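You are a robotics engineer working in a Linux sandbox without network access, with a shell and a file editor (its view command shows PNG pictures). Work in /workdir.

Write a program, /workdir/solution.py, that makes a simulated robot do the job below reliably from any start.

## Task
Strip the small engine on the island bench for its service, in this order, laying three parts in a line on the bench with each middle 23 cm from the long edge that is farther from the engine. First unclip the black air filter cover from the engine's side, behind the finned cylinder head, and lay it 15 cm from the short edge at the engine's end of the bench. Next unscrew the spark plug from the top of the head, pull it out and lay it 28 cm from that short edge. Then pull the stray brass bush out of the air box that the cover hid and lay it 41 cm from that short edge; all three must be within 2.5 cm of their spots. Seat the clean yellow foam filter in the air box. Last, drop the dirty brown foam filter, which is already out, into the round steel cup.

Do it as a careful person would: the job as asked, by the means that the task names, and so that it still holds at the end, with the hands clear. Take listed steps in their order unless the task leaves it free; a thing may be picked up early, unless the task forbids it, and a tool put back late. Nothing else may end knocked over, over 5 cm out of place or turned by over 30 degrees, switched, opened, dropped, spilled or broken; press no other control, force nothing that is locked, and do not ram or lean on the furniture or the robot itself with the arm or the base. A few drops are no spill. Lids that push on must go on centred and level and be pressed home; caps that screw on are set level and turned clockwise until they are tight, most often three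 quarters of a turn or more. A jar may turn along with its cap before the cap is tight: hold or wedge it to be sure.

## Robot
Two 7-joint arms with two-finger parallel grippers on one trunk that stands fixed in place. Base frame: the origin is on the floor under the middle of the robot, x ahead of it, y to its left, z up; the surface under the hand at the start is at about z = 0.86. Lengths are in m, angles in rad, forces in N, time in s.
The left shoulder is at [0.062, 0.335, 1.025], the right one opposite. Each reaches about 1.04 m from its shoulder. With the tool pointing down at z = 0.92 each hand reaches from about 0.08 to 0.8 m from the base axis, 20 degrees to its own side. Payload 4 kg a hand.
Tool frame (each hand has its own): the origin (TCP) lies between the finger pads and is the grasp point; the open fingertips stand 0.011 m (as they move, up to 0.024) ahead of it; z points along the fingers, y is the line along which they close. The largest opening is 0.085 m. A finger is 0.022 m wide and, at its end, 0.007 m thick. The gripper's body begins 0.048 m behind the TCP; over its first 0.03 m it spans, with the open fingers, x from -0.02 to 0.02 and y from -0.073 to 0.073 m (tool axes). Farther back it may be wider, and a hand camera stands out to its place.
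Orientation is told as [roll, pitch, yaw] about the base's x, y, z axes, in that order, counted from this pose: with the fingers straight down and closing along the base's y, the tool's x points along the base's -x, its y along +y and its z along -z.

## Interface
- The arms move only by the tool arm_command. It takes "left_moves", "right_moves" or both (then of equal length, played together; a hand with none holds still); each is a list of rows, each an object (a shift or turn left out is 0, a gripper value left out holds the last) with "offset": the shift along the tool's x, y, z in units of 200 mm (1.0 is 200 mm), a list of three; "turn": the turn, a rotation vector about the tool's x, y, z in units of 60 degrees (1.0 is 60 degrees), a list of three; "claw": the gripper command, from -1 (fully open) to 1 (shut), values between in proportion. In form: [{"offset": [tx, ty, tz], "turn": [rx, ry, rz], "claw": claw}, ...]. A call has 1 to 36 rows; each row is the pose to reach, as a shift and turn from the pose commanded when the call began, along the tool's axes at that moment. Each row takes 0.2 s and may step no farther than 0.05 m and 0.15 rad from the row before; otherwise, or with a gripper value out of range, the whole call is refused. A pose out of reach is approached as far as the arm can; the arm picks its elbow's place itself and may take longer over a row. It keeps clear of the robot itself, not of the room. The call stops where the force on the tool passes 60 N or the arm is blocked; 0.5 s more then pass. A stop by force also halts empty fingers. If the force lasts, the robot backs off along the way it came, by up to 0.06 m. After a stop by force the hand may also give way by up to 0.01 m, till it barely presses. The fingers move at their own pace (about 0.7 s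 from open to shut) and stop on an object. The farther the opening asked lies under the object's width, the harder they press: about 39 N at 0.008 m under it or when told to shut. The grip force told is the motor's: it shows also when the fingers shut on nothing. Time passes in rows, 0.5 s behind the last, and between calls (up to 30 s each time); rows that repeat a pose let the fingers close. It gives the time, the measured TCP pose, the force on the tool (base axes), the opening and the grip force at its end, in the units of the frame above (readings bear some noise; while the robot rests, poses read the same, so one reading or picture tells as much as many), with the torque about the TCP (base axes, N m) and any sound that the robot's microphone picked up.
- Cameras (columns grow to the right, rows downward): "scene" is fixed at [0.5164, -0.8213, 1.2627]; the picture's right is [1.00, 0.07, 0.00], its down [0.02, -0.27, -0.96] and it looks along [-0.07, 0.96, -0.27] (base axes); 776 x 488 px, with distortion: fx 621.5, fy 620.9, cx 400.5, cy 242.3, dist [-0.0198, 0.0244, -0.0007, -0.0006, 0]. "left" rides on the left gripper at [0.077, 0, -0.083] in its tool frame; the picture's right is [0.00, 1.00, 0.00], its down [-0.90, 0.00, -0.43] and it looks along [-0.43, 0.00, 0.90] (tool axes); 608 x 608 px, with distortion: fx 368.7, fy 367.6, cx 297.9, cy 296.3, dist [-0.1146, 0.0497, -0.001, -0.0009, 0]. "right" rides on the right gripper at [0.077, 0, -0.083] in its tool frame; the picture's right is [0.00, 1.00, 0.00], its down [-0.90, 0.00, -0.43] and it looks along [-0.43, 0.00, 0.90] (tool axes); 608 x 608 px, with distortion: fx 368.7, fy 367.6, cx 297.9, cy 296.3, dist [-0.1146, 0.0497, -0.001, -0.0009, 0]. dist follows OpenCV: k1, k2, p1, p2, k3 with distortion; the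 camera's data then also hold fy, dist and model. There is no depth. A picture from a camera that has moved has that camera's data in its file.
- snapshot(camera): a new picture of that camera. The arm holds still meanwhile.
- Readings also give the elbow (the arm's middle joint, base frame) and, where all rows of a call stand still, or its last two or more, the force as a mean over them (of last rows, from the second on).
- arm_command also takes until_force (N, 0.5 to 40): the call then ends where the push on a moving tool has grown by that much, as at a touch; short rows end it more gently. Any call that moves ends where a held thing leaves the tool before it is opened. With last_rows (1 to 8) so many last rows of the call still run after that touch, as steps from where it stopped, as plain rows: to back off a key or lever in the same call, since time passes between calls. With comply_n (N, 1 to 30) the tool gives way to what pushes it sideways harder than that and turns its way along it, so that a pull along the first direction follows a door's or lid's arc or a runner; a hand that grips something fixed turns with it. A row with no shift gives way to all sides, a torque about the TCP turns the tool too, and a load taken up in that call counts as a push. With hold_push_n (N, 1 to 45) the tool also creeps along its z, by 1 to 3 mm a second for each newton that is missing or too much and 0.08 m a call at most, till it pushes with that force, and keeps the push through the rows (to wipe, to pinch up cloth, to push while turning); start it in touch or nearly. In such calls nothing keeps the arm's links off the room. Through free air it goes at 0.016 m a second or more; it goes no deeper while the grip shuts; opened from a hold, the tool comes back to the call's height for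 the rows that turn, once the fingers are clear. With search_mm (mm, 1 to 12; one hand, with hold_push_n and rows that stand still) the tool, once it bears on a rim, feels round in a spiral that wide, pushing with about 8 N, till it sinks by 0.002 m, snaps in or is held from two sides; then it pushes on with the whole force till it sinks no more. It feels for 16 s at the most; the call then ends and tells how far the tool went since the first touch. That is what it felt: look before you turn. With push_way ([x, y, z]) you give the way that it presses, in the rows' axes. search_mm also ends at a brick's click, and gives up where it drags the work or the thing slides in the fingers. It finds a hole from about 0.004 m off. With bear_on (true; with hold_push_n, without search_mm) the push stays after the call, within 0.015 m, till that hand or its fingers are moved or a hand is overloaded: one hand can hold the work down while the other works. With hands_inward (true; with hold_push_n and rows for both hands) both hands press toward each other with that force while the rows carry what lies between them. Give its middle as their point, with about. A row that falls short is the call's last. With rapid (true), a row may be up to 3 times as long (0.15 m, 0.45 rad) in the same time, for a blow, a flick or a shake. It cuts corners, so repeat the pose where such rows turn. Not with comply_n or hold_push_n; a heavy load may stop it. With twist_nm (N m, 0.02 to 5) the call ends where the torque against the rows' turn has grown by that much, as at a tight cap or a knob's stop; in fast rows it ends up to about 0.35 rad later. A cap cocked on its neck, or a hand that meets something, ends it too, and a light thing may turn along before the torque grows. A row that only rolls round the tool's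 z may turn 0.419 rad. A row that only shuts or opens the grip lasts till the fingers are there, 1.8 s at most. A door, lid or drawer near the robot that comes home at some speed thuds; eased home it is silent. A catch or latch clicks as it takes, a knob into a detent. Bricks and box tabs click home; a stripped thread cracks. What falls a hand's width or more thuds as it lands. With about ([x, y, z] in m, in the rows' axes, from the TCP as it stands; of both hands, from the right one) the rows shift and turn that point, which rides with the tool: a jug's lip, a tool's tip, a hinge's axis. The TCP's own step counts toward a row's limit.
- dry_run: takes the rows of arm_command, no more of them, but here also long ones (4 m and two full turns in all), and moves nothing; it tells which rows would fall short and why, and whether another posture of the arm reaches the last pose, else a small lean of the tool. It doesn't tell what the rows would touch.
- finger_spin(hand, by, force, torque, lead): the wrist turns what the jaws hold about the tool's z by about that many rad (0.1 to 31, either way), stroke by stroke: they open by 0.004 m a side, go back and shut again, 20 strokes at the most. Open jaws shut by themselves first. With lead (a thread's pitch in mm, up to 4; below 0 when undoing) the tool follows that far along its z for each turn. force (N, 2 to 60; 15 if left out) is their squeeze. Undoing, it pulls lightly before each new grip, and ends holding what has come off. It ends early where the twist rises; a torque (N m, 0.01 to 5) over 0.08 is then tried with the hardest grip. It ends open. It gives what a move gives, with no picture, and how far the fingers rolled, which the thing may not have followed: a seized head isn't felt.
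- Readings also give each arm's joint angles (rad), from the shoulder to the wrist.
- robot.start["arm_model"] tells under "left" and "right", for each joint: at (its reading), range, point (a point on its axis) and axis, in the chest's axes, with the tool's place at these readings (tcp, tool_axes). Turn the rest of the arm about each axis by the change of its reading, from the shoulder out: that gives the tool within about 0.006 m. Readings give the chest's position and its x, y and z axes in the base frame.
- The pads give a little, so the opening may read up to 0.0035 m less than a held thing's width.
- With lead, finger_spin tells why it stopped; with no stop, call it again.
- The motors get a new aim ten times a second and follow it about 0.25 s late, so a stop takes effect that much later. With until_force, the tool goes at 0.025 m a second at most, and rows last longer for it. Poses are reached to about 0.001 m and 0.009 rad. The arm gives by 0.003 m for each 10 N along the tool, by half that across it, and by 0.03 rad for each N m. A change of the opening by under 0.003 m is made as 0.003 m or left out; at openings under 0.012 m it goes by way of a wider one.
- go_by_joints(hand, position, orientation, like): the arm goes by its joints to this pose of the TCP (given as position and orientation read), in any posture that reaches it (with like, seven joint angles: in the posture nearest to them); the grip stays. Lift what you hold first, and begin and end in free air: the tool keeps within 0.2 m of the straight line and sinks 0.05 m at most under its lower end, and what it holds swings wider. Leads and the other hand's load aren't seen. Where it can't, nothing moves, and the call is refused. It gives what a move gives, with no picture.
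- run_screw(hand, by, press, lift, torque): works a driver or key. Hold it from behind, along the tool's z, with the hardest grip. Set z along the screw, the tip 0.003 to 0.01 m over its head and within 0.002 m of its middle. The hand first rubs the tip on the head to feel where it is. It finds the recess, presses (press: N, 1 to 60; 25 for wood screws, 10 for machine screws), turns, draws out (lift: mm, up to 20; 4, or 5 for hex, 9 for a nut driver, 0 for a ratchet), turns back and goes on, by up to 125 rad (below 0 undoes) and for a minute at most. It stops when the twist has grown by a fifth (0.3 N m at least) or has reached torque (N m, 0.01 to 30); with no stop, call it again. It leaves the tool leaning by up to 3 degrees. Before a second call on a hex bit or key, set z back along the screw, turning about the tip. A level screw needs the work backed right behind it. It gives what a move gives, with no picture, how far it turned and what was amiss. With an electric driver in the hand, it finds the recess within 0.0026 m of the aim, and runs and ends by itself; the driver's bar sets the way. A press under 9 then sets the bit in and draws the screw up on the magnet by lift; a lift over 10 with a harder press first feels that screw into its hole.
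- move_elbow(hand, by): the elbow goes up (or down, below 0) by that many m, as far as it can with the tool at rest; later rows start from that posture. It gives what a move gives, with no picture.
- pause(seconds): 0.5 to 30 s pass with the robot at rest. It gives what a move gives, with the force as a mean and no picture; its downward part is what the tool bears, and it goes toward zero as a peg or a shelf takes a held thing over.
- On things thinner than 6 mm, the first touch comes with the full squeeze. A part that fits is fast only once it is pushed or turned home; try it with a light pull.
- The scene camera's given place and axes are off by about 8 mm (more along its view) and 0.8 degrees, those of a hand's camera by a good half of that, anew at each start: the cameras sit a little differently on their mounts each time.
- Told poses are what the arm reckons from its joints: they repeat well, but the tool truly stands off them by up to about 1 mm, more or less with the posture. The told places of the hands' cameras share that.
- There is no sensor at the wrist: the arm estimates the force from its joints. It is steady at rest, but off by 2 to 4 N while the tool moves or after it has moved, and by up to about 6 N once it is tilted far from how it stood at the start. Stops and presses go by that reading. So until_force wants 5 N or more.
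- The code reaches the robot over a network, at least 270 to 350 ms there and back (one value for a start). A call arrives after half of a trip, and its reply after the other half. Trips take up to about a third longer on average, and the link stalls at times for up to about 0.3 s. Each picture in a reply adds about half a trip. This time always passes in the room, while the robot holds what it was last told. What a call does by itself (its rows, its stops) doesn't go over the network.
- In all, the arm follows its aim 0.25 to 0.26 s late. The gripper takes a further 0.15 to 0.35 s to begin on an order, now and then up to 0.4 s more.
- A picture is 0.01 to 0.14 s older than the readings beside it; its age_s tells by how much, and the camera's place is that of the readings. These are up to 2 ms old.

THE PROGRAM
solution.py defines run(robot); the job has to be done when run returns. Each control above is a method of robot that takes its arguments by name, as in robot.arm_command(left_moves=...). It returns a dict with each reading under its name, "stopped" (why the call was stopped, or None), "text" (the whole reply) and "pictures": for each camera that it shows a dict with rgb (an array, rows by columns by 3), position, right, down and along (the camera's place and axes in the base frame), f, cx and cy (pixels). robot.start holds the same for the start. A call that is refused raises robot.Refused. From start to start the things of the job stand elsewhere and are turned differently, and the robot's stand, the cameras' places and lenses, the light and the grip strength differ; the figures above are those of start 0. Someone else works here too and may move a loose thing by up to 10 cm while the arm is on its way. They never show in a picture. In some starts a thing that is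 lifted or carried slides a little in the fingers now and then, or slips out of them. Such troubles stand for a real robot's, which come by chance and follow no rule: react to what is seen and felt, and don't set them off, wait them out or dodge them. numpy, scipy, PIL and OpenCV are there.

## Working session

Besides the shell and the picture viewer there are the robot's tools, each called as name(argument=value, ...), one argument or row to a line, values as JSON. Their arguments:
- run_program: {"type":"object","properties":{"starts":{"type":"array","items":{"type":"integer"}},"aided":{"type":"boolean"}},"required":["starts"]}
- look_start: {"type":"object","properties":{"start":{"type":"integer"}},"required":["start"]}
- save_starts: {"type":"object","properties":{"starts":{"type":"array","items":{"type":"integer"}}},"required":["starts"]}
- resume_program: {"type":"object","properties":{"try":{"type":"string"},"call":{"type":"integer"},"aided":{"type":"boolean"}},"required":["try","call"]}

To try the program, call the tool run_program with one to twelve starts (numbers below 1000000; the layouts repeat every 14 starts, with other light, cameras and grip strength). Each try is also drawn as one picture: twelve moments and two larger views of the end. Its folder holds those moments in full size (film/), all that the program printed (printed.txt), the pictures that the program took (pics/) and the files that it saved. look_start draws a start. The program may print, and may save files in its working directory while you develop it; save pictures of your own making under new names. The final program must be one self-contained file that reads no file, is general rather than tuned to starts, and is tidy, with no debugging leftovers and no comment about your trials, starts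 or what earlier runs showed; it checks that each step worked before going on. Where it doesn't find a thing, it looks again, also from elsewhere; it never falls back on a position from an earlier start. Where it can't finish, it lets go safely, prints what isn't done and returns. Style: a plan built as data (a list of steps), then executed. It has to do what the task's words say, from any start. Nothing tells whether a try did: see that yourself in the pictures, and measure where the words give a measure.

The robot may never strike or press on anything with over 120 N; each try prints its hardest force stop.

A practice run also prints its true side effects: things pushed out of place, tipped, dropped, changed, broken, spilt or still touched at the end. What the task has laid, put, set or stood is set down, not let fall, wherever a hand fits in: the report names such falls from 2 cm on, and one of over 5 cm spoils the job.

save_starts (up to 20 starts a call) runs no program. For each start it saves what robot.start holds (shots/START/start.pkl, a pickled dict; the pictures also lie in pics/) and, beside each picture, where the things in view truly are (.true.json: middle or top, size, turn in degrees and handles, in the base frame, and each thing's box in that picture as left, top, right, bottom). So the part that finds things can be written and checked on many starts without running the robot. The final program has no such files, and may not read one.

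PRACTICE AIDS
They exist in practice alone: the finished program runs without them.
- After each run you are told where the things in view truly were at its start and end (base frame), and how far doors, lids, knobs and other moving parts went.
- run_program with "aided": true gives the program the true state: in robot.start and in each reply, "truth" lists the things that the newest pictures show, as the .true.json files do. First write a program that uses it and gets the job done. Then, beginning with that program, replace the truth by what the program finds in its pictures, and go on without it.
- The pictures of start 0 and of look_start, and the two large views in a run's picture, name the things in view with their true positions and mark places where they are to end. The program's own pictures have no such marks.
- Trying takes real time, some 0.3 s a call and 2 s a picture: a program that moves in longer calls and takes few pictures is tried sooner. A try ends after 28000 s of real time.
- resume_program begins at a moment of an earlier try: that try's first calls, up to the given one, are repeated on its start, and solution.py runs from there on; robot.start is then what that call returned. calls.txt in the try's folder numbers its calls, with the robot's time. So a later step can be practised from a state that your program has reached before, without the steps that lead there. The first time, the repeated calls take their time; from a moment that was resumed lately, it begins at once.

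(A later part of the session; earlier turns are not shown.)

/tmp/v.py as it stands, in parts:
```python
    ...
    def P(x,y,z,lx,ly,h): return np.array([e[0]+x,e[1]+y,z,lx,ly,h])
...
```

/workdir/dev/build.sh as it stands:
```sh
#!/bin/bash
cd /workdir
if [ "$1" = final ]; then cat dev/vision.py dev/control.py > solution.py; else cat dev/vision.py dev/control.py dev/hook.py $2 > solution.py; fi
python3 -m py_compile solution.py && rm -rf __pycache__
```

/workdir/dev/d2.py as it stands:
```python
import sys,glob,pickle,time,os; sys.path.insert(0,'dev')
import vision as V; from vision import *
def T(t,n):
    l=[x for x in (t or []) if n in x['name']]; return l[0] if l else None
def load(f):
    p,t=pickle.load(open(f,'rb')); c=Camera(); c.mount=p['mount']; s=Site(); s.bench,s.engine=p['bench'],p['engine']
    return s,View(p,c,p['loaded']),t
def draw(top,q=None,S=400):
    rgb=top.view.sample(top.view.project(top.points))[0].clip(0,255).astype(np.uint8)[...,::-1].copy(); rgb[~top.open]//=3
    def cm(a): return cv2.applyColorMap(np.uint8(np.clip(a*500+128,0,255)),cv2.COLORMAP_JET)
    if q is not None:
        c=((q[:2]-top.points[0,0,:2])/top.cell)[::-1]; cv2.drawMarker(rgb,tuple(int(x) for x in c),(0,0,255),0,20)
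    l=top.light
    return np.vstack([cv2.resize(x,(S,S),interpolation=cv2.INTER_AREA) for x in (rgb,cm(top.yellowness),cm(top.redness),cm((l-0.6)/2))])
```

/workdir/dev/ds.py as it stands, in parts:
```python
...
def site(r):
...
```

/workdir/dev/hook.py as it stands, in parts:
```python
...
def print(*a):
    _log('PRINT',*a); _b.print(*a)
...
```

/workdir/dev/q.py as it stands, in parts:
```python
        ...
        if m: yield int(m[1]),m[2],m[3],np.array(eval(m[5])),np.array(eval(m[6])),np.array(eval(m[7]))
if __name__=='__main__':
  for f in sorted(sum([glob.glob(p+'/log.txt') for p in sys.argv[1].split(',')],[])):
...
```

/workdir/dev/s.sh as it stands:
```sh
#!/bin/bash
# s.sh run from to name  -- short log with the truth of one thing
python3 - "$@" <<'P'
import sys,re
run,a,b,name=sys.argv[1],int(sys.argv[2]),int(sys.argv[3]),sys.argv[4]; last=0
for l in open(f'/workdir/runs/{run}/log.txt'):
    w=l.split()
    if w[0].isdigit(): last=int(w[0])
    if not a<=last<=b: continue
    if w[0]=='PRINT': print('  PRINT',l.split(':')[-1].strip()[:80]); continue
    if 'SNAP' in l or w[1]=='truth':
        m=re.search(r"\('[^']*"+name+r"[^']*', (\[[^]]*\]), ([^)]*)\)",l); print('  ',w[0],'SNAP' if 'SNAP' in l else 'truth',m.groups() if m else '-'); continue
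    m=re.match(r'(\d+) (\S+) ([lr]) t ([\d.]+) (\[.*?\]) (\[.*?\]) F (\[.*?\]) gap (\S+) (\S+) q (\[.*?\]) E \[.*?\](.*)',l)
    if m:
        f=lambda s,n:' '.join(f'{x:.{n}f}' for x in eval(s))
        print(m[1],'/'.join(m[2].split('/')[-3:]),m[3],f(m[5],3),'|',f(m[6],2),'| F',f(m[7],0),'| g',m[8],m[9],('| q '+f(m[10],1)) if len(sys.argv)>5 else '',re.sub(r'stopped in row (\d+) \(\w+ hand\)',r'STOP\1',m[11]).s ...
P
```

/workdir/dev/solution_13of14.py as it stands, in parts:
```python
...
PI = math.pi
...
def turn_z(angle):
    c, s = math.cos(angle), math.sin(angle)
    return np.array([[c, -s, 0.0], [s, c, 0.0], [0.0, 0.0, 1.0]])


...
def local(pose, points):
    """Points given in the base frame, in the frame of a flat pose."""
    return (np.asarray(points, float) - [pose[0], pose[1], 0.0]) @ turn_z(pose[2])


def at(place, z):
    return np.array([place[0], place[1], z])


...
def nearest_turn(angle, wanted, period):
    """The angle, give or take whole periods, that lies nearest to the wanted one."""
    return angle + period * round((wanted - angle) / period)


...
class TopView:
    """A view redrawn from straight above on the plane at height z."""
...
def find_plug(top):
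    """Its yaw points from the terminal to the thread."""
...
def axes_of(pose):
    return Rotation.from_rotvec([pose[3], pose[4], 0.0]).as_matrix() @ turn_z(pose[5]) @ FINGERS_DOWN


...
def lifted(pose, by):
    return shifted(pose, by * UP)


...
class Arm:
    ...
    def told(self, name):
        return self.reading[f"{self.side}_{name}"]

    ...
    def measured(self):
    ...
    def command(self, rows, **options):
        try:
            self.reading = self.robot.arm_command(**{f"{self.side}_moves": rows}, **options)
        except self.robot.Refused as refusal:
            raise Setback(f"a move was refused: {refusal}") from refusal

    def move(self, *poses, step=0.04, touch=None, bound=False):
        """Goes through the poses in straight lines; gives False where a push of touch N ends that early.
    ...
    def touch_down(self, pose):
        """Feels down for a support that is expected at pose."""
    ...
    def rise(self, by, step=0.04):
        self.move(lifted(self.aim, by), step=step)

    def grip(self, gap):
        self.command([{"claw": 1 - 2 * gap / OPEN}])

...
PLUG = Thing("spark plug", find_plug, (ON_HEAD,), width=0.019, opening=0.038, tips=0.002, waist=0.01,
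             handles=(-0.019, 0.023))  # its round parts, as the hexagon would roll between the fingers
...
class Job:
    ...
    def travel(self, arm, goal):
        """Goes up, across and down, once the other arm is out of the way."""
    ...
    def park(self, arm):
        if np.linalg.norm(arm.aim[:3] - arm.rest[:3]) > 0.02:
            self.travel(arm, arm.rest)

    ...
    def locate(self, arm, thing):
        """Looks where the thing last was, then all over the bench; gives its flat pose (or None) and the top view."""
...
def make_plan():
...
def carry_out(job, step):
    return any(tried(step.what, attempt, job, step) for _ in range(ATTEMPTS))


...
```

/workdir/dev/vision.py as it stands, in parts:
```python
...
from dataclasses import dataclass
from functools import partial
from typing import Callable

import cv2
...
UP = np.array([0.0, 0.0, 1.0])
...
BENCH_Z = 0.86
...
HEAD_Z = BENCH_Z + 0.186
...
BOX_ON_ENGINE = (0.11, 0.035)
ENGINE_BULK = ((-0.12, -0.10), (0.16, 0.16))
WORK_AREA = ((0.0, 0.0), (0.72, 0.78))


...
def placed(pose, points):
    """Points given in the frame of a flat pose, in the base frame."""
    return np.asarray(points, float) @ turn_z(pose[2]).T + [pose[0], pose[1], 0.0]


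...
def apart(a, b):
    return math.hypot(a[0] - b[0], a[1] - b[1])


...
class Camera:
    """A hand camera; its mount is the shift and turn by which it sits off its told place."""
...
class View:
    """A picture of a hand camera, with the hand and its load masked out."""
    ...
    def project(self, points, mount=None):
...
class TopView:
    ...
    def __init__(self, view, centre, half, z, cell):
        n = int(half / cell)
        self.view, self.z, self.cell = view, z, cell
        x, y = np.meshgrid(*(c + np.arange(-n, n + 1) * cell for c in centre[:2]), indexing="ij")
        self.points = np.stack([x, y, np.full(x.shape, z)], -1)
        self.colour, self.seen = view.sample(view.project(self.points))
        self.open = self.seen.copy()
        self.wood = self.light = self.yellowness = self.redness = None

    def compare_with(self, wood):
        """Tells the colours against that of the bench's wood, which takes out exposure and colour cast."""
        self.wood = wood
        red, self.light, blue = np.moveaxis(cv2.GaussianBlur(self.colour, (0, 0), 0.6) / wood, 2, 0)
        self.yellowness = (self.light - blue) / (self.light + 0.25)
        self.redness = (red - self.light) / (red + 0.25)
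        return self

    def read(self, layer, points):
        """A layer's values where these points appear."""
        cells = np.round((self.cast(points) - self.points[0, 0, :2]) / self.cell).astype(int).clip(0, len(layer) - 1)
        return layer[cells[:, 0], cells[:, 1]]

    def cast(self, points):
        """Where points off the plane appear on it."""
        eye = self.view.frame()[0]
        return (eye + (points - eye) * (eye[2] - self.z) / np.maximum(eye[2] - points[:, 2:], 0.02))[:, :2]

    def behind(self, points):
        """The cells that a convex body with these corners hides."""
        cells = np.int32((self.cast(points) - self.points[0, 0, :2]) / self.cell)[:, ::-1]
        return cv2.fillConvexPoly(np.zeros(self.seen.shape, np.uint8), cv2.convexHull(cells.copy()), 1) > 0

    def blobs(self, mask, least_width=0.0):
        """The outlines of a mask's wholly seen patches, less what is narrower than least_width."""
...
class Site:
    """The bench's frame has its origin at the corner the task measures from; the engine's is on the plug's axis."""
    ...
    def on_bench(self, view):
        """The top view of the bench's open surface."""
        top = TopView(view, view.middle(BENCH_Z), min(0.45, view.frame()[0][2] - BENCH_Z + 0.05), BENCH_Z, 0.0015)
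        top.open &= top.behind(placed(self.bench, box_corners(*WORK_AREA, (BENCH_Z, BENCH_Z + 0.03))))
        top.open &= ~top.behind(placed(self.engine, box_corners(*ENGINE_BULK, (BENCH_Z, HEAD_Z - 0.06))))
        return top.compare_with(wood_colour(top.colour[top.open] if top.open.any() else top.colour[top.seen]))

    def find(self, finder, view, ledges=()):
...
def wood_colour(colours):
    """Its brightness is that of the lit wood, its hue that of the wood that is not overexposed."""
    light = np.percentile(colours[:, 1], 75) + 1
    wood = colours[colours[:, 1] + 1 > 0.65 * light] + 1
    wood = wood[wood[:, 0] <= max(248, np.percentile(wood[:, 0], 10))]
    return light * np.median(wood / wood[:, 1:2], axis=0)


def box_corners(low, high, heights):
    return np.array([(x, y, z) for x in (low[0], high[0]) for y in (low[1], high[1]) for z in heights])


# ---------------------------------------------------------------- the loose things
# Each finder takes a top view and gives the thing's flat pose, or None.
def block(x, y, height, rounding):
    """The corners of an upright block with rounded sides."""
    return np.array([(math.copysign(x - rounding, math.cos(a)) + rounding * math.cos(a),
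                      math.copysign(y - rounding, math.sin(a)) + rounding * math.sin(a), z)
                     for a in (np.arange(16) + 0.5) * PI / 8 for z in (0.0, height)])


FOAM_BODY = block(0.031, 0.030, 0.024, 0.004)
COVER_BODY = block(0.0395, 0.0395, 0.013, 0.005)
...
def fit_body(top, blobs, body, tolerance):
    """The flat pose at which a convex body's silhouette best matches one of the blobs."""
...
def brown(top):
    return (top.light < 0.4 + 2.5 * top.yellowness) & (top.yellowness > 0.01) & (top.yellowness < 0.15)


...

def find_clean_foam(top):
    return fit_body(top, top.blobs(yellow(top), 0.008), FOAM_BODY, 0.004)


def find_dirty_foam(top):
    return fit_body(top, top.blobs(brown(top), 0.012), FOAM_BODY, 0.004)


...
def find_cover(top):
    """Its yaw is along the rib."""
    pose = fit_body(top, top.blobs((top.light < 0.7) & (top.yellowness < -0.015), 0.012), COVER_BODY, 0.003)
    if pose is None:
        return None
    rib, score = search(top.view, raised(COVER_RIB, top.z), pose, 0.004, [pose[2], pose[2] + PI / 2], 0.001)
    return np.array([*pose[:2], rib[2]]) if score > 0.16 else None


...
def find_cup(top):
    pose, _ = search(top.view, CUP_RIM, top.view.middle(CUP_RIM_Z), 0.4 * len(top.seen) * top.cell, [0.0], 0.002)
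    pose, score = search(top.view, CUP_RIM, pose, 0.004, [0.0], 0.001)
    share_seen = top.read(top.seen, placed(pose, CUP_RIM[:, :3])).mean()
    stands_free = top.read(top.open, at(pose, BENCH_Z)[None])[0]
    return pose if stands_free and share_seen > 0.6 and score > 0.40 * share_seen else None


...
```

```bash
cd /workdir; cat > dev/ov.py <<'E'
import sys,pickle,glob,numpy as np,cv2
exec(open('/workdir/dev/vision.py').read())
B=[((-0.12,-0.10,0),(0.16,0.16,0.008)),((-0.075,-0.075,0),(0.11,0.075,0.12)),((-0.06,-0.06,0),(0.06,0.06,0.186)),((0.07,-0.005,0.125),(0.15,0.075,0.165)),((0.069,-0.074,0.118),(0.107,-0.036,0.144)),((-0.1,-0.06,0.015),(-0.08,0.06,0.135)),((-0.14,-0.008,0.11),(-0.1,0.008,0.126))]
if len(sys.argv)>1: B=eval(sys.argv[1])
ims=[]
for f in sorted(glob.glob('/workdir/runs/029_start102/*_l.pkl'))[-6:]:
    p,_=pickle.load(open(f,'rb')); c=Camera(); c.mount=p['mount']; v=View(p,c); im=np.ascontiguousarray(p['rgb']).copy()
    for k,(lo,hi) in enumerate(B):
        C=placed(p['engine'],box_corners(lo,hi,(BENCH_Z+lo[2],BENCH_Z+hi[2])))
        for i in range(8):
            for b in (1,2,4):
                if not i&b:
                    q=v.project(np.linspace(C[i],C[i|b],8)); cv2.polylines(im,[np.int32(q.clip(-2000,2000))],False,[(255,0,0),(0,200,0),(0,0,255),(255,0,255),(0,200,200),(255,128,0),(128,0,255),(0,0,0)][k%8],1)
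    ims.append(im)
cv2.imwrite('/workdir/z.png',np.vstack([np.hstack(ims[:3]),np.hstack(ims[3:])])[...,::-1])
E
python3 dev/ov.py
```

```text
(no output)
```

View /workdir/z.png

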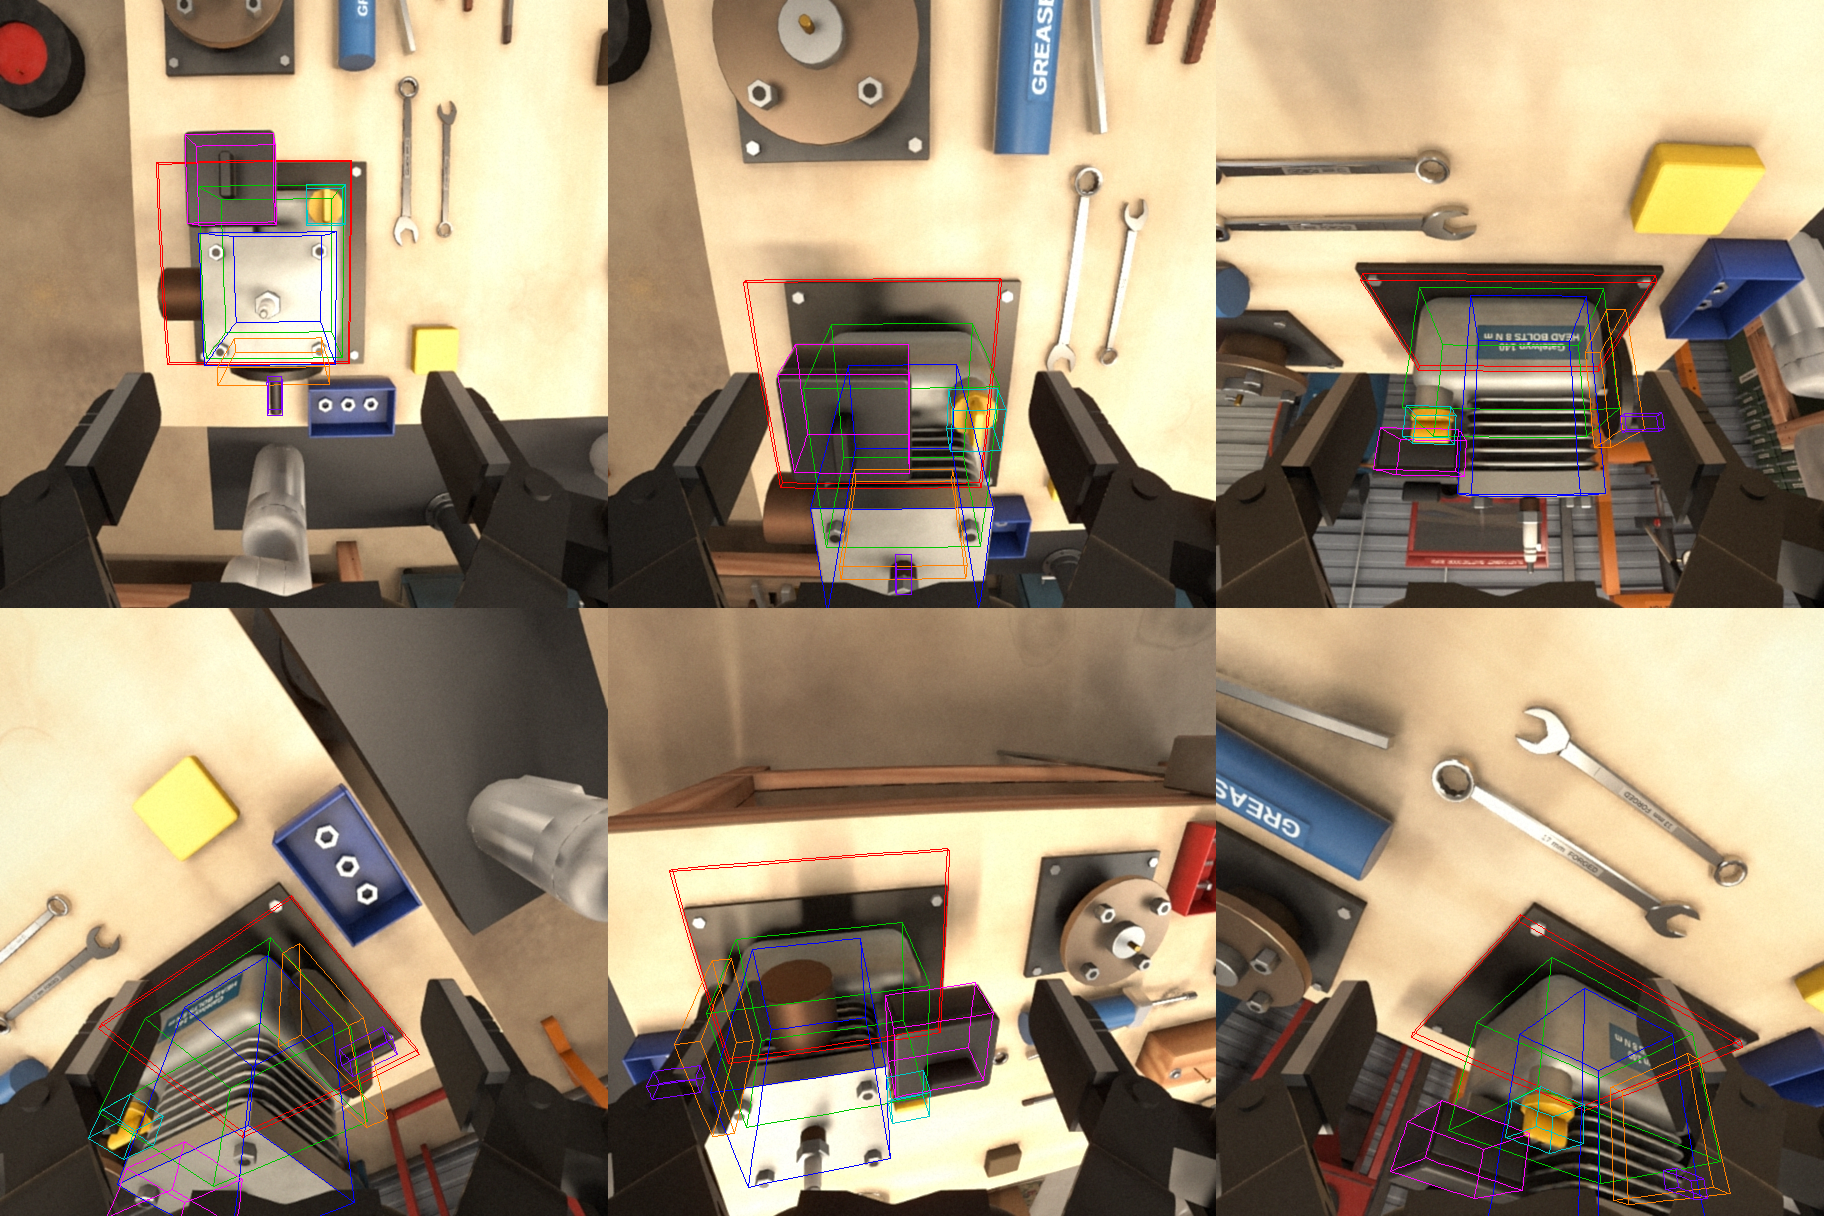

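```bash
cd /workdir; cat > /tmp/s.py <<'E'
def _run(robot):
    job, plan = Job(robot), make_plan()
    carry_out(job,plan[0]); a=job.left; e=job.site.engine
    job.last_place[PLUG]=np.array([e[0]-0.13,e[1]-0.07,0])
    def tr():
        o=robot.snapshot(camera='left'); print([(x['name'][:6],np.round(np.subtract(x['centre'],at(e,0)),3).tolist(),x.get('yaw'),x.get('tilt')) for x in o['truth'] if 'spark' in x['name'] or 'bin' in x['name']])
    for k,(d,push,along) in enumerate([(0.06,4,0.0),(0.04,2,0.0),(0.04,8,0.012)]):
        pose,top=job.locate(a,PLUG); tr(); print(local(e,at(pose,0)),pose[2])
        u=turn_z(pose[2])@[1,0,0]
        t=np.array([*at(pose,BENCH_Z+0.021+0.024)+along*u,0,0,nearest_turn(pose[2],-PI/2,PI)])
        job.travel(a,lifted(t,0.1)); a.grip(0); a.move(lifted(t,0.018),touch=8); a.touch_down(t); print('touch',a.aim[2]-t[2],a.told('force'))
        s=np.sign(-u[1])*u*d; ax=axes_of(a.aim)
        a.command([{'offset':list(s*f@ax/0.2)} for f in np.linspace(0,1,9)[1:]],hold_push_n=push); print(a.reading['stopped'],a.told('force'),a.measured()-t)
        a.aim=a.measured(); a.rise(0.1)
    job.locate(a,PLUG); tr()
    job.park(a)
E
dev/build.sh dev /tmp/s.py
```

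```text
(no output)
```

resume_program(
  try="026_start221",
  call=78,
  aided=true,
)

```text
start 221: the program ran to its end; ended at 292 s after 56 calls; force stops 0; side effects: none; picture: runs/030_start221/film.png
truly, at the start (base frame, m): air filter cover middle [0.58, 0.355, 1.036], turned 0.0 degrees; island bench top top [1.05, 0.12, 0.86], turned 0.0 degrees; sooty spark plug middle [0.47, 0.32, 1.067], turned 0.0 degrees; new foam air filter middle [0.37, 0.1, 0.872]; engine air box top [0.58, 0.355, 0.989], turned 0.0 degrees; dirty foam air filter middle [0.77, -0.15, 0.872]; steel parts cup middle [0.337, -0.17, 0.885], turned -11.0 degrees; back left head bolt middle [0.426, 0.364, 1.051], turned to 240.0 degrees (shut 0.0, open 240.0); back right head bolt middle [0.514, 0.364, 1.051], turned to 240.0 degrees (shut 0.0, open 240.0); front left head bolt middle [0.426, 0.276, 1.051], turned to 150.0 degrees (shut 0.0, open 240.0); engine flywheel middle [0.378, 0.32, 0.937], turned to 0.0 degrees (shut 0.0, open 360.0)
truly, at the end (base frame, m): air filter cover middle [0.401, -0.05, 0.876], turned 0.0 degrees; sooty spark plug middle [0.316, 0.131, 0.87], turned 177.0 degrees; new foam air filter middle [0.37, 0.1, 0.872]; engine air box top [0.58, 0.355, 0.989], turned 0.0 degrees; dirty foam air filter middle [0.77, -0.15, 0.872]; steel parts cup middle [0.337, -0.17, 0.885], turned -11.0 degrees; back left head bolt middle [0.426, 0.364, 1.051], turned to 240.0 degrees (shut 0.0, open 240.0); back right head bolt middle [0.514, 0.364, 1.051], turned to 240.0 degrees (shut 0.0, open 240.0); front left head bolt middle [0.426, 0.276, 1.051], turned to 150.0 degrees (shut 0.0, open 240.0); front right head bolt middle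 [0.514, 0.276, 1.051], turned to 150.0 degrees (shut 0.0, open 240.0); engine flywheel middle [0.378, 0.32, 0.937], turned to 0.0 degrees (shut 0.0, open 360.0); oil filler cap middle [0.558, 0.265, 0.991], turned 0.0 degrees; hex nut middle [0.28, 0.253, 0.868], turned 176.0 degrees; nut bin middle [0.273, 0.218, 0.88], turned 176.0 degrees; hex nut middle [0.279, 0.22, 0.868], turned -164.0 degrees; hex nut middle [0.278, 0.188, 0.868], turned -144.0 degrees
truly, parts that move: back left head bolt turns from 0 (shut) to 240 (open) degrees: 240 at the start, 240 to 240 on the way, 240 at the end; back right head bolt turns from 0 (shut) to 240 (open) degrees: 240 at the start, 240 to 240 on the way, 240 at the end; front left head bolt turns from 0 (shut) to 240 (open) degrees: 150 at the start, 150 to 150 on the way, 150 at the end; engine flywheel turns from 0 (shut) to 360 (open) degrees: 0 at the start, 0 to 0 on the way, 0 at the end; front right head bolt turns from 0 (shut) to 240 (open) degrees: 150 at the start, 150 to 150 on the way, 150 at the end; front left wheel nut turns from 0 (shut) to 240 (open) degrees: 150 at the start, 150 to 150 on the way, 150 at the end; back left wheel nut turns from 0 (shut) to 240 (open) degrees: 240 at the start, 240 to 240 on the way, 240 at the end
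[('sooty ', [-0.143, -0.076, 0.87], 176.0, 90), ('nut bi', [-0.192, -0.099, 0.88], -179.0, 0)]
[-0.14219579 -0.0768908   0.        ] 4.6000000000000005
touch -0.0006000000000000449 [0.7, -0.6, 0.4]
None [1.5, 2.9, 4.9] [-0.00560193 -0.05964441 -0.0007      0.00241282 -0.00530832 -0.00141485]
[('sooty ', [-0.148, -0.132, 0.87], 176.0, 90), ('nut bi', [-0.196, -0.101, 0.88], 178.0, 0)]
[-0.14767203 -0.13338257  0.        ] 4.6000000000000005
touch -0.0007000000000000339 [0.4, -1.1, 0.7]
None [1.5, 0.5, -0.4] [-0.00456719 -0.0403391  -0.0018      0.         -0.         -0.00040735]
[('sooty ', [-0.151, -0.151, 0.87], 177.0, 90), ('nut bi', [-0.197, -0.101, 0.88], 177.0, 0)]
[-0.15017999 -0.15280971  0.        ] 4.6000000000000005
touch -0.0007000000000000339 [-0.2, 0.7, 2.5]
None [1.0, 1.8, 8.5] [-0.00316207 -0.03988144 -0.0007      0.00376884 -0.00240745  0.00758865]
[('sooty ', [-0.154, -0.188, 0.87], 177.0, 90), ('nut bi', [-0.197, -0.101, 0.88], 176.0, 0)]
```

```bash
cd /workdir; cat dev/score.py | head -50; ls runs/*/*.pkl | wc -l; ls old | head; ls old/*/*.pkl 2>/dev/null | wc -l; df -h . | tail -1; cat dev/show.py | head -20
```

```text
import sys,glob,re,numpy as np
for d in sorted(sum([glob.glob(p) for p in sys.argv[1].split(',')],[])):
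    print(d, open(d+'/printed.txt').read().strip().replace('\n',' | ')[:300])
3916
005_start1_01_r0.pkl
005_start1_02_r1.pkl
005_start1_03_r2.pkl
005_start1_04_l0.pkl
005_start1_05_l1.pkl
005_start1_06_l2.pkl
005_start1_07_l3.pkl
005_start1_08_l4.pkl
005_start1_11_cover_up.pkl
005_start1_12_cover_over.pkl
0
/dev/vda        252G  8.8G   73G  11% /
import sys; sys.path.insert(0,'dev')
from d2 import *
fn=getattr(V,'find_'+sys.argv[1]); ims=[]; S=int(os.environ.get('S',380)); R=int(os.environ.get('R',1))
for f in sys.argv[2:]:
    f=f if f.endswith('pkl') else 'runs/'+f.replace('_s','_start')+'.pkl'
    s,v,t=load(f); top=s.on_bench(v); q=fn(top); print(f,q,[(x['name'],x['centre']) for x in t or [] if q is not None and 'centre' in x and apart(x['centre'],q)<0.06])
    ims.append(draw(top,q,S)[:R*S])
cv2.imwrite('z.png',np.hstack(ims) if R>1 else np.vstack([np.hstack((ims+[ims[0]*0]*4)[i:i+4]) for i in range(0,len(ims),4)]))
```

```bash
cd /workdir; cat dev/d2.py; python3 - <<'E'
import re
s=open('dev/vision.py').read()
s=s.replace('''ENGINE_BULK = ((-0.12, -0.10), (0.16, 0.16))
WORK_AREA = ((0.0, 0.0), (0.72, 0.78))
''','''
# A block is its low and its high corner. The work area is told in the bench's frame, the others in the engine's.
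WORK_AREA = np.array([(0.0, 0.0, 0.0), (0.72, 0.78, 0.03)]) + BENCH_Z * UP
BASE_PLATE = np.array([(-0.122, -0.122, 0.0), (0.162, 0.122, 0.008)]) + BENCH_Z * UP
ENGINE_BLOCKS = np.array([[(-0.077, -0.075, 0.000), (0.112, 0.075, 0.100)],    # crankcase
                          [(-0.062, -0.062, 0.000), (0.062, 0.062, 0.188)],    # cylinder
                          [(0.0650, -0.008, 0.122), (0.154, 0.078, 0.170)],    # air box
                          [(0.0660, -0.077, 0.100), (0.110, -0.033, 0.147)],   # oil filler cap
                          [(-0.035, 0.0600, 0.105), (0.035, 0.125, 0.175)],    # silencer
                          [(-0.102, -0.062, 0.015), (-0.08, 0.062, 0.137)],    # flywheel
                          [(-0.142, -0.010, 0.108), (-0.10, 0.010, 0.128)]]) + BENCH_Z * UP  # its handle
''')
s=s.replace('''        self.open = self.seen.copy()
''','''        self.open, self.base_plate = self.seen.copy(), np.zeros_like(self.seen)
''')
s=s.replace('''    def behind(self, points):
        """The cells that a convex body with these corners hides."""
        cells = np.int32((self.cast(points) - self.points[0, 0, :2]) / self.cell)[:, ::-1]
''','''    def behind(self, frame, block):
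        """The cells that a block in the frame of a flat pose hides."""
        corners = placed(frame, list(product(*block.T)))
        cells = np.int32((self.cast(corners) - self.points[0, 0, :2]) / self.cell)[:, ::-1]
''')
s=s.replace('''from functools import partial
''','''from functools import partial
from itertools import product
''')
s=s.replace('''        """The top view of the bench's open surface."""''','''        """The top view of the bench, open where the engine does not hide it."""''')
s=s.replace('''        top.open &= top.behind(placed(self.bench, box_corners(*WORK_AREA, (BENCH_Z, BENCH_Z + 0.03))))
        top.open &= ~top.behind(placed(self.engine, box_corners(*ENGINE_BULK, (BENCH_Z, HEAD_Z - 0.06))))
        return top.compare_with(wood_colour(top.colour[top.open] if top.open.any() else top.colour[top.seen]))
''','''        top.open &= top.behind(self.bench, WORK_AREA)
        top.open &= ~np.any([top.behind(self.engine, block) for block in ENGINE_BLOCKS], axis=0)
        top.base_plate = top.behind(self.engine, BASE_PLATE)
        wood = top.open & ~top.base_plate
        return top.compare_with(wood_colour(top.colour[wood if wood.any() else top.seen]))
''')
s=s.replace('''def box_corners(low, high, heights):
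    return np.array([(x, y, z) for x in (low[0], high[0]) for y in (low[1], high[1]) for z in heights])


''','')
s=s.replace('''    pose = fit_body(top, top.blobs((top.light < 0.7) & (top.yellowness < -0.015), 0.012), COVER_BODY, 0.003)
''','''    black = (top.light < 0.7) & (top.yellowness < -0.015) & ~top.base_plate
    pose = fit_body(top, top.blobs(black, 0.012), COVER_BODY, 0.003)
''')
s=s.replace("top.blobs(brown(top), 0.012), FOAM_BODY","top.blobs(brown(top) & ~top.base_plate, 0.012), FOAM_BODY")
s=s.replace("stands_free = top.read(top.open, at","stands_free = top.read(top.open & ~top.base_plate, at")
open('dev/vision.py','w').write(s)
E
cat > dev/ev.py <<'E'
# ev.py module finder glob... : finder against truth on saved views
import sys,glob,pickle,importlib.util,numpy as np,os,cv2
from multiprocessing import Pool
cv2.setNumThreads(1)
def mod(p):
    sp=importlib.util.spec_from_file_location('m'+str(abs(hash(p))),p); m=importlib.util.module_from_spec(sp); sys.modules[sp.name]=m; sp.loader.exec_module(m); return m
M={'old':mod('/workdir/dev/vision_v4.py'),'new':mod('/workdir/dev/vision.py')}
KEY={'cover':'filter cover','plug':'spark','bush':'bush','clean_foam':'new foam','dirty_foam':'dirty','cup':'parts cup'}
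def one(a):
    f,names=a; p,t=pickle.load(open(f,'rb'))
    if p.get('engine') is None or not t: return []
    out=[]
    for tag,V in M.items():
        c=V.Camera(); c.mount=p['mount']; v=V.View(p,c,p['loaded']); s=V.Site(); s.bench,s.engine=p['bench'],p['engine']
        try: top=s.on_bench(v)
        except Exception as e: continue
        for n in names:
            q=getattr(V,'find_'+n)(top); x=[x for x in t if KEY[n] in x['name']]
            c=x[0]['centre'] if x else None
            rel=None if c is None else tuple(np.round(np.subtract(c,[*s.engine[:2],0]),3).tolist())
            out.append((tag,n,f,None if q is None else (9 if c is None else V.apart(q,c)),rel,None if q is None else tuple(np.round(V.local(s.engine,V.at(q,0))[:2],3).tolist())))
    return out
if __name__=='__main__':
    names=sys.argv[1].split(','); fs=sorted(sum([glob.glob(g) for g in sys.argv[2:]],[]))[::int(os.environ.get('EVERY',1))]
    with Pool(2) as P: R=sum(P.map(one,[(f,names) for f in fs],8),[])
    pickle.dump(R,open('/tmp/ev.pkl','wb'))
    for n in names:
        for tag in M:
            r=[x for x in R if x[0]==tag and x[1]==n]
            print(n,tag,'views',len(r),'good',sum(x[3] is not None and x[3]<0.008 for x in r),'wrong',sum(x[3] is not None and x[3]>=0.008 for x in r))
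        o={x[2]:x for x in R if x[0]=='old' and x[1]==n}; k=0
        for x in R:
            if x[0]=='new' and x[1]==n and x[2] in o:
                g=lambda y:None if y[3] is None else y[3]<0.008
                if (g(x) is False or (g(o[x[2]]) and not g(x))) and k<int(os.environ.get('N',8)): k+=1; print('  ',x[2][5:],'old',o[x[2]][3] and round(o[x[2]][3],4),'new',x[3] and round(x[3],4),x[4],x[5])
E
time EVERY=2 python3 dev/ev.py cover,plug,bush,clean_foam,dirty_foam 'runs/028*/*.pkl' 'runs/010*/*.pkl' 'runs/027*/*.pkl'
```

```text
import sys,glob,pickle,time,os; sys.path.insert(0,'dev')
import vision as V; from vision import *
def T(t,n):
    l=[x for x in (t or []) if n in x['name']]; return l[0] if l else None
def load(f):
    p,t=pickle.load(open(f,'rb')); c=Camera(); c.mount=p['mount']; s=Site(); s.bench,s.engine=p['bench'],p['engine']
    return s,View(p,c,p['loaded']),t
def draw(top,q=None,S=400):
    rgb=top.view.sample(top.view.project(top.points))[0].clip(0,255).astype(np.uint8)[...,::-1].copy(); rgb[~top.open]//=3
    def cm(a): return cv2.applyColorMap(np.uint8(np.clip(a*500+128,0,255)),cv2.COLORMAP_JET)
    if q is not None:
        c=((q[:2]-top.points[0,0,:2])/top.cell)[::-1]; cv2.drawMarker(rgb,tuple(int(x) for x in c),(0,0,255),0,20)
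    l=top.light
    return np.vstack([cv2.resize(x,(S,S),interpolation=cv2.INTER_AREA) for x in (rgb,cm(top.yellowness),cm(top.redness),cm((l-0.6)/2))])
cover old views 603 good 65 wrong 0
cover new views 603 good 64 wrong 0
   028_start100/539_l.pkl old 0.0037 new None (0.029, -0.147, 0.883) None
plug old views 603 good 79 wrong 2
plug new views 603 good 93 wrong 4
   010_start117/224_l.pkl old 0.0431 new 0.0431 (0.055, -0.37, 0.87) (0.09, -0.394)
   010_start117/262_r.pkl old 0.0103 new 0.0103 (0.055, -0.37, 0.87) (0.061, -0.378)
   028_start104/158_l.pkl old None new 0.0228 (-0.136, -0.043, 0.87) (-0.118, -0.029)
   028_start109/273_l.pkl old None new 0.3338 (0.059, -0.37, 0.87) (0.105, -0.039)
bush old views 603 good 11 wrong 0
bush new views 603 good 81 wrong 5
   028_start103/329_l.pkl old None new 0.0081 (0.132, -0.074, 0.874) (0.133, -0.067)
   028_start103/363_l.pkl old None new 0.008 (0.132, -0.074, 0.874) (0.134, -0.067)
   028_start106/187_l.pkl old None new 0.008 (0.127, -0.036, 0.874) (0.132, -0.042)
   028_start106/219_l.pkl old None new 0.008 (0.127, -0.036, 0.874) (0.133, -0.041)
   028_start106/251_l.pkl old None new 0.0081 (0.127, -0.036, 0.874) (0.132, -0.042)
clean_foam old views 603 good 179 wrong 0
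clean_foam new views 603 good 179 wrong 0
dirty_foam old views 603 good 71 wrong 0
dirty_foam new views 603 good 71 wrong 0
real	0m29.486s
user	0m48.769s
sys	0m8.687s
```

```bash
cd /workdir; python3 - <<'E'
import pickle
R=pickle.load(open('/tmp/ev.pkl','rb'))
from collections import defaultdict
D=defaultdict(list)
for x in R:
    if x[0]=='new' and x[1]=='plug' and x[4] and x[4][1]>-0.2 and x[4][2]<1.0: D[(x[2].split('/')[1],tuple(round(v,2) for v in x[4]))].append((x[2].split('/')[2][:3],x[3] and round(x[3],3)))
for k,v in D.items(): print(k,len(v),sum(e is not None for _,e in v),v[:7])
E
dev/s.sh 028_start100 205 245 spark | grep -n "PRINT\|SNAP" | head -8; python3 dev/show.py plug 028_s109/273_l 028_s104/158_l
```

```text
('028_start100', (0.07, -0.09, 0.88)) 73 14 [('252', 0.002), ('256', None), ('260', None), ('264', None), ('268', None), ('272', None), ('276', None)]
('028_start101', (0.09, -0.14, 0.87)) 1 1 [('240', 0.002)]
('028_start103', (-0.05, -0.13, 0.87)) 1 1 [('254', 0.003)]
('028_start104', (-0.14, -0.04, 0.87)) 5 3 [('122', None), ('128', 0.002), ('138', 0.001), ('158', 0.023), ('173', None)]
('028_start105', (0.19, 0.09, 0.87)) 5 1 [('094', None), ('098', None), ('102', None), ('106', None), ('110', 0.003)]
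('028_start106', (-0.0, -0.19, 0.87)) 1 1 [('120', 0.002)]
('028_start107', (-0.02, -0.13, 0.87)) 1 1 [('245', 0.002)]
2:  PRINT PRINT the fingers missed the air filter cover
3:  PRINT PRINT FAILED unclip the air fil
46:  PRINT PRINT DROP spark 4/20 to [([0.071, -0.094, 0.878], 90)]
runs/028_start109/273_l.pkl [0.57625435 0.28062334 6.2       ] [('bronze bush', [0.599, 0.262, 0.874]), ('oil filler cap', [0.558, 0.265, 0.991])]
runs/028_start104/158_l.pkl [0.30234583 0.24047272 3.1       ] [('sooty spark plug', [0.284, 0.227, 0.87]), ('engine flywheel', [0.328, 0.27, 0.937])]
```

```bash
cd /workdir; python3 - <<'E'
import sys; sys.path.insert(0,'dev')
from d2 import *
ims=[]
for f in ['109/273','104/158','100/252','100/256','100/260','100/264']:
    s,v,t=load(f'runs/028_start{f}_l.pkl'); top=s.on_bench(v); q=find_plug(top)
    c=T(t,'spark')['centre'] if f!='109/273' else q
    z=TopView(v,c,0.07,BENCH_Z,0.0006).compare_with(top.wood); z.open=top.read(top.open,z.points.reshape(-1,3)).reshape(z.seen.shape)
    ims.append(draw(z,q,250)[[*range(250),*range(500,750)]])
cv2.imwrite('z.png',np.hstack(ims))
E
```

```text
(no output)
```

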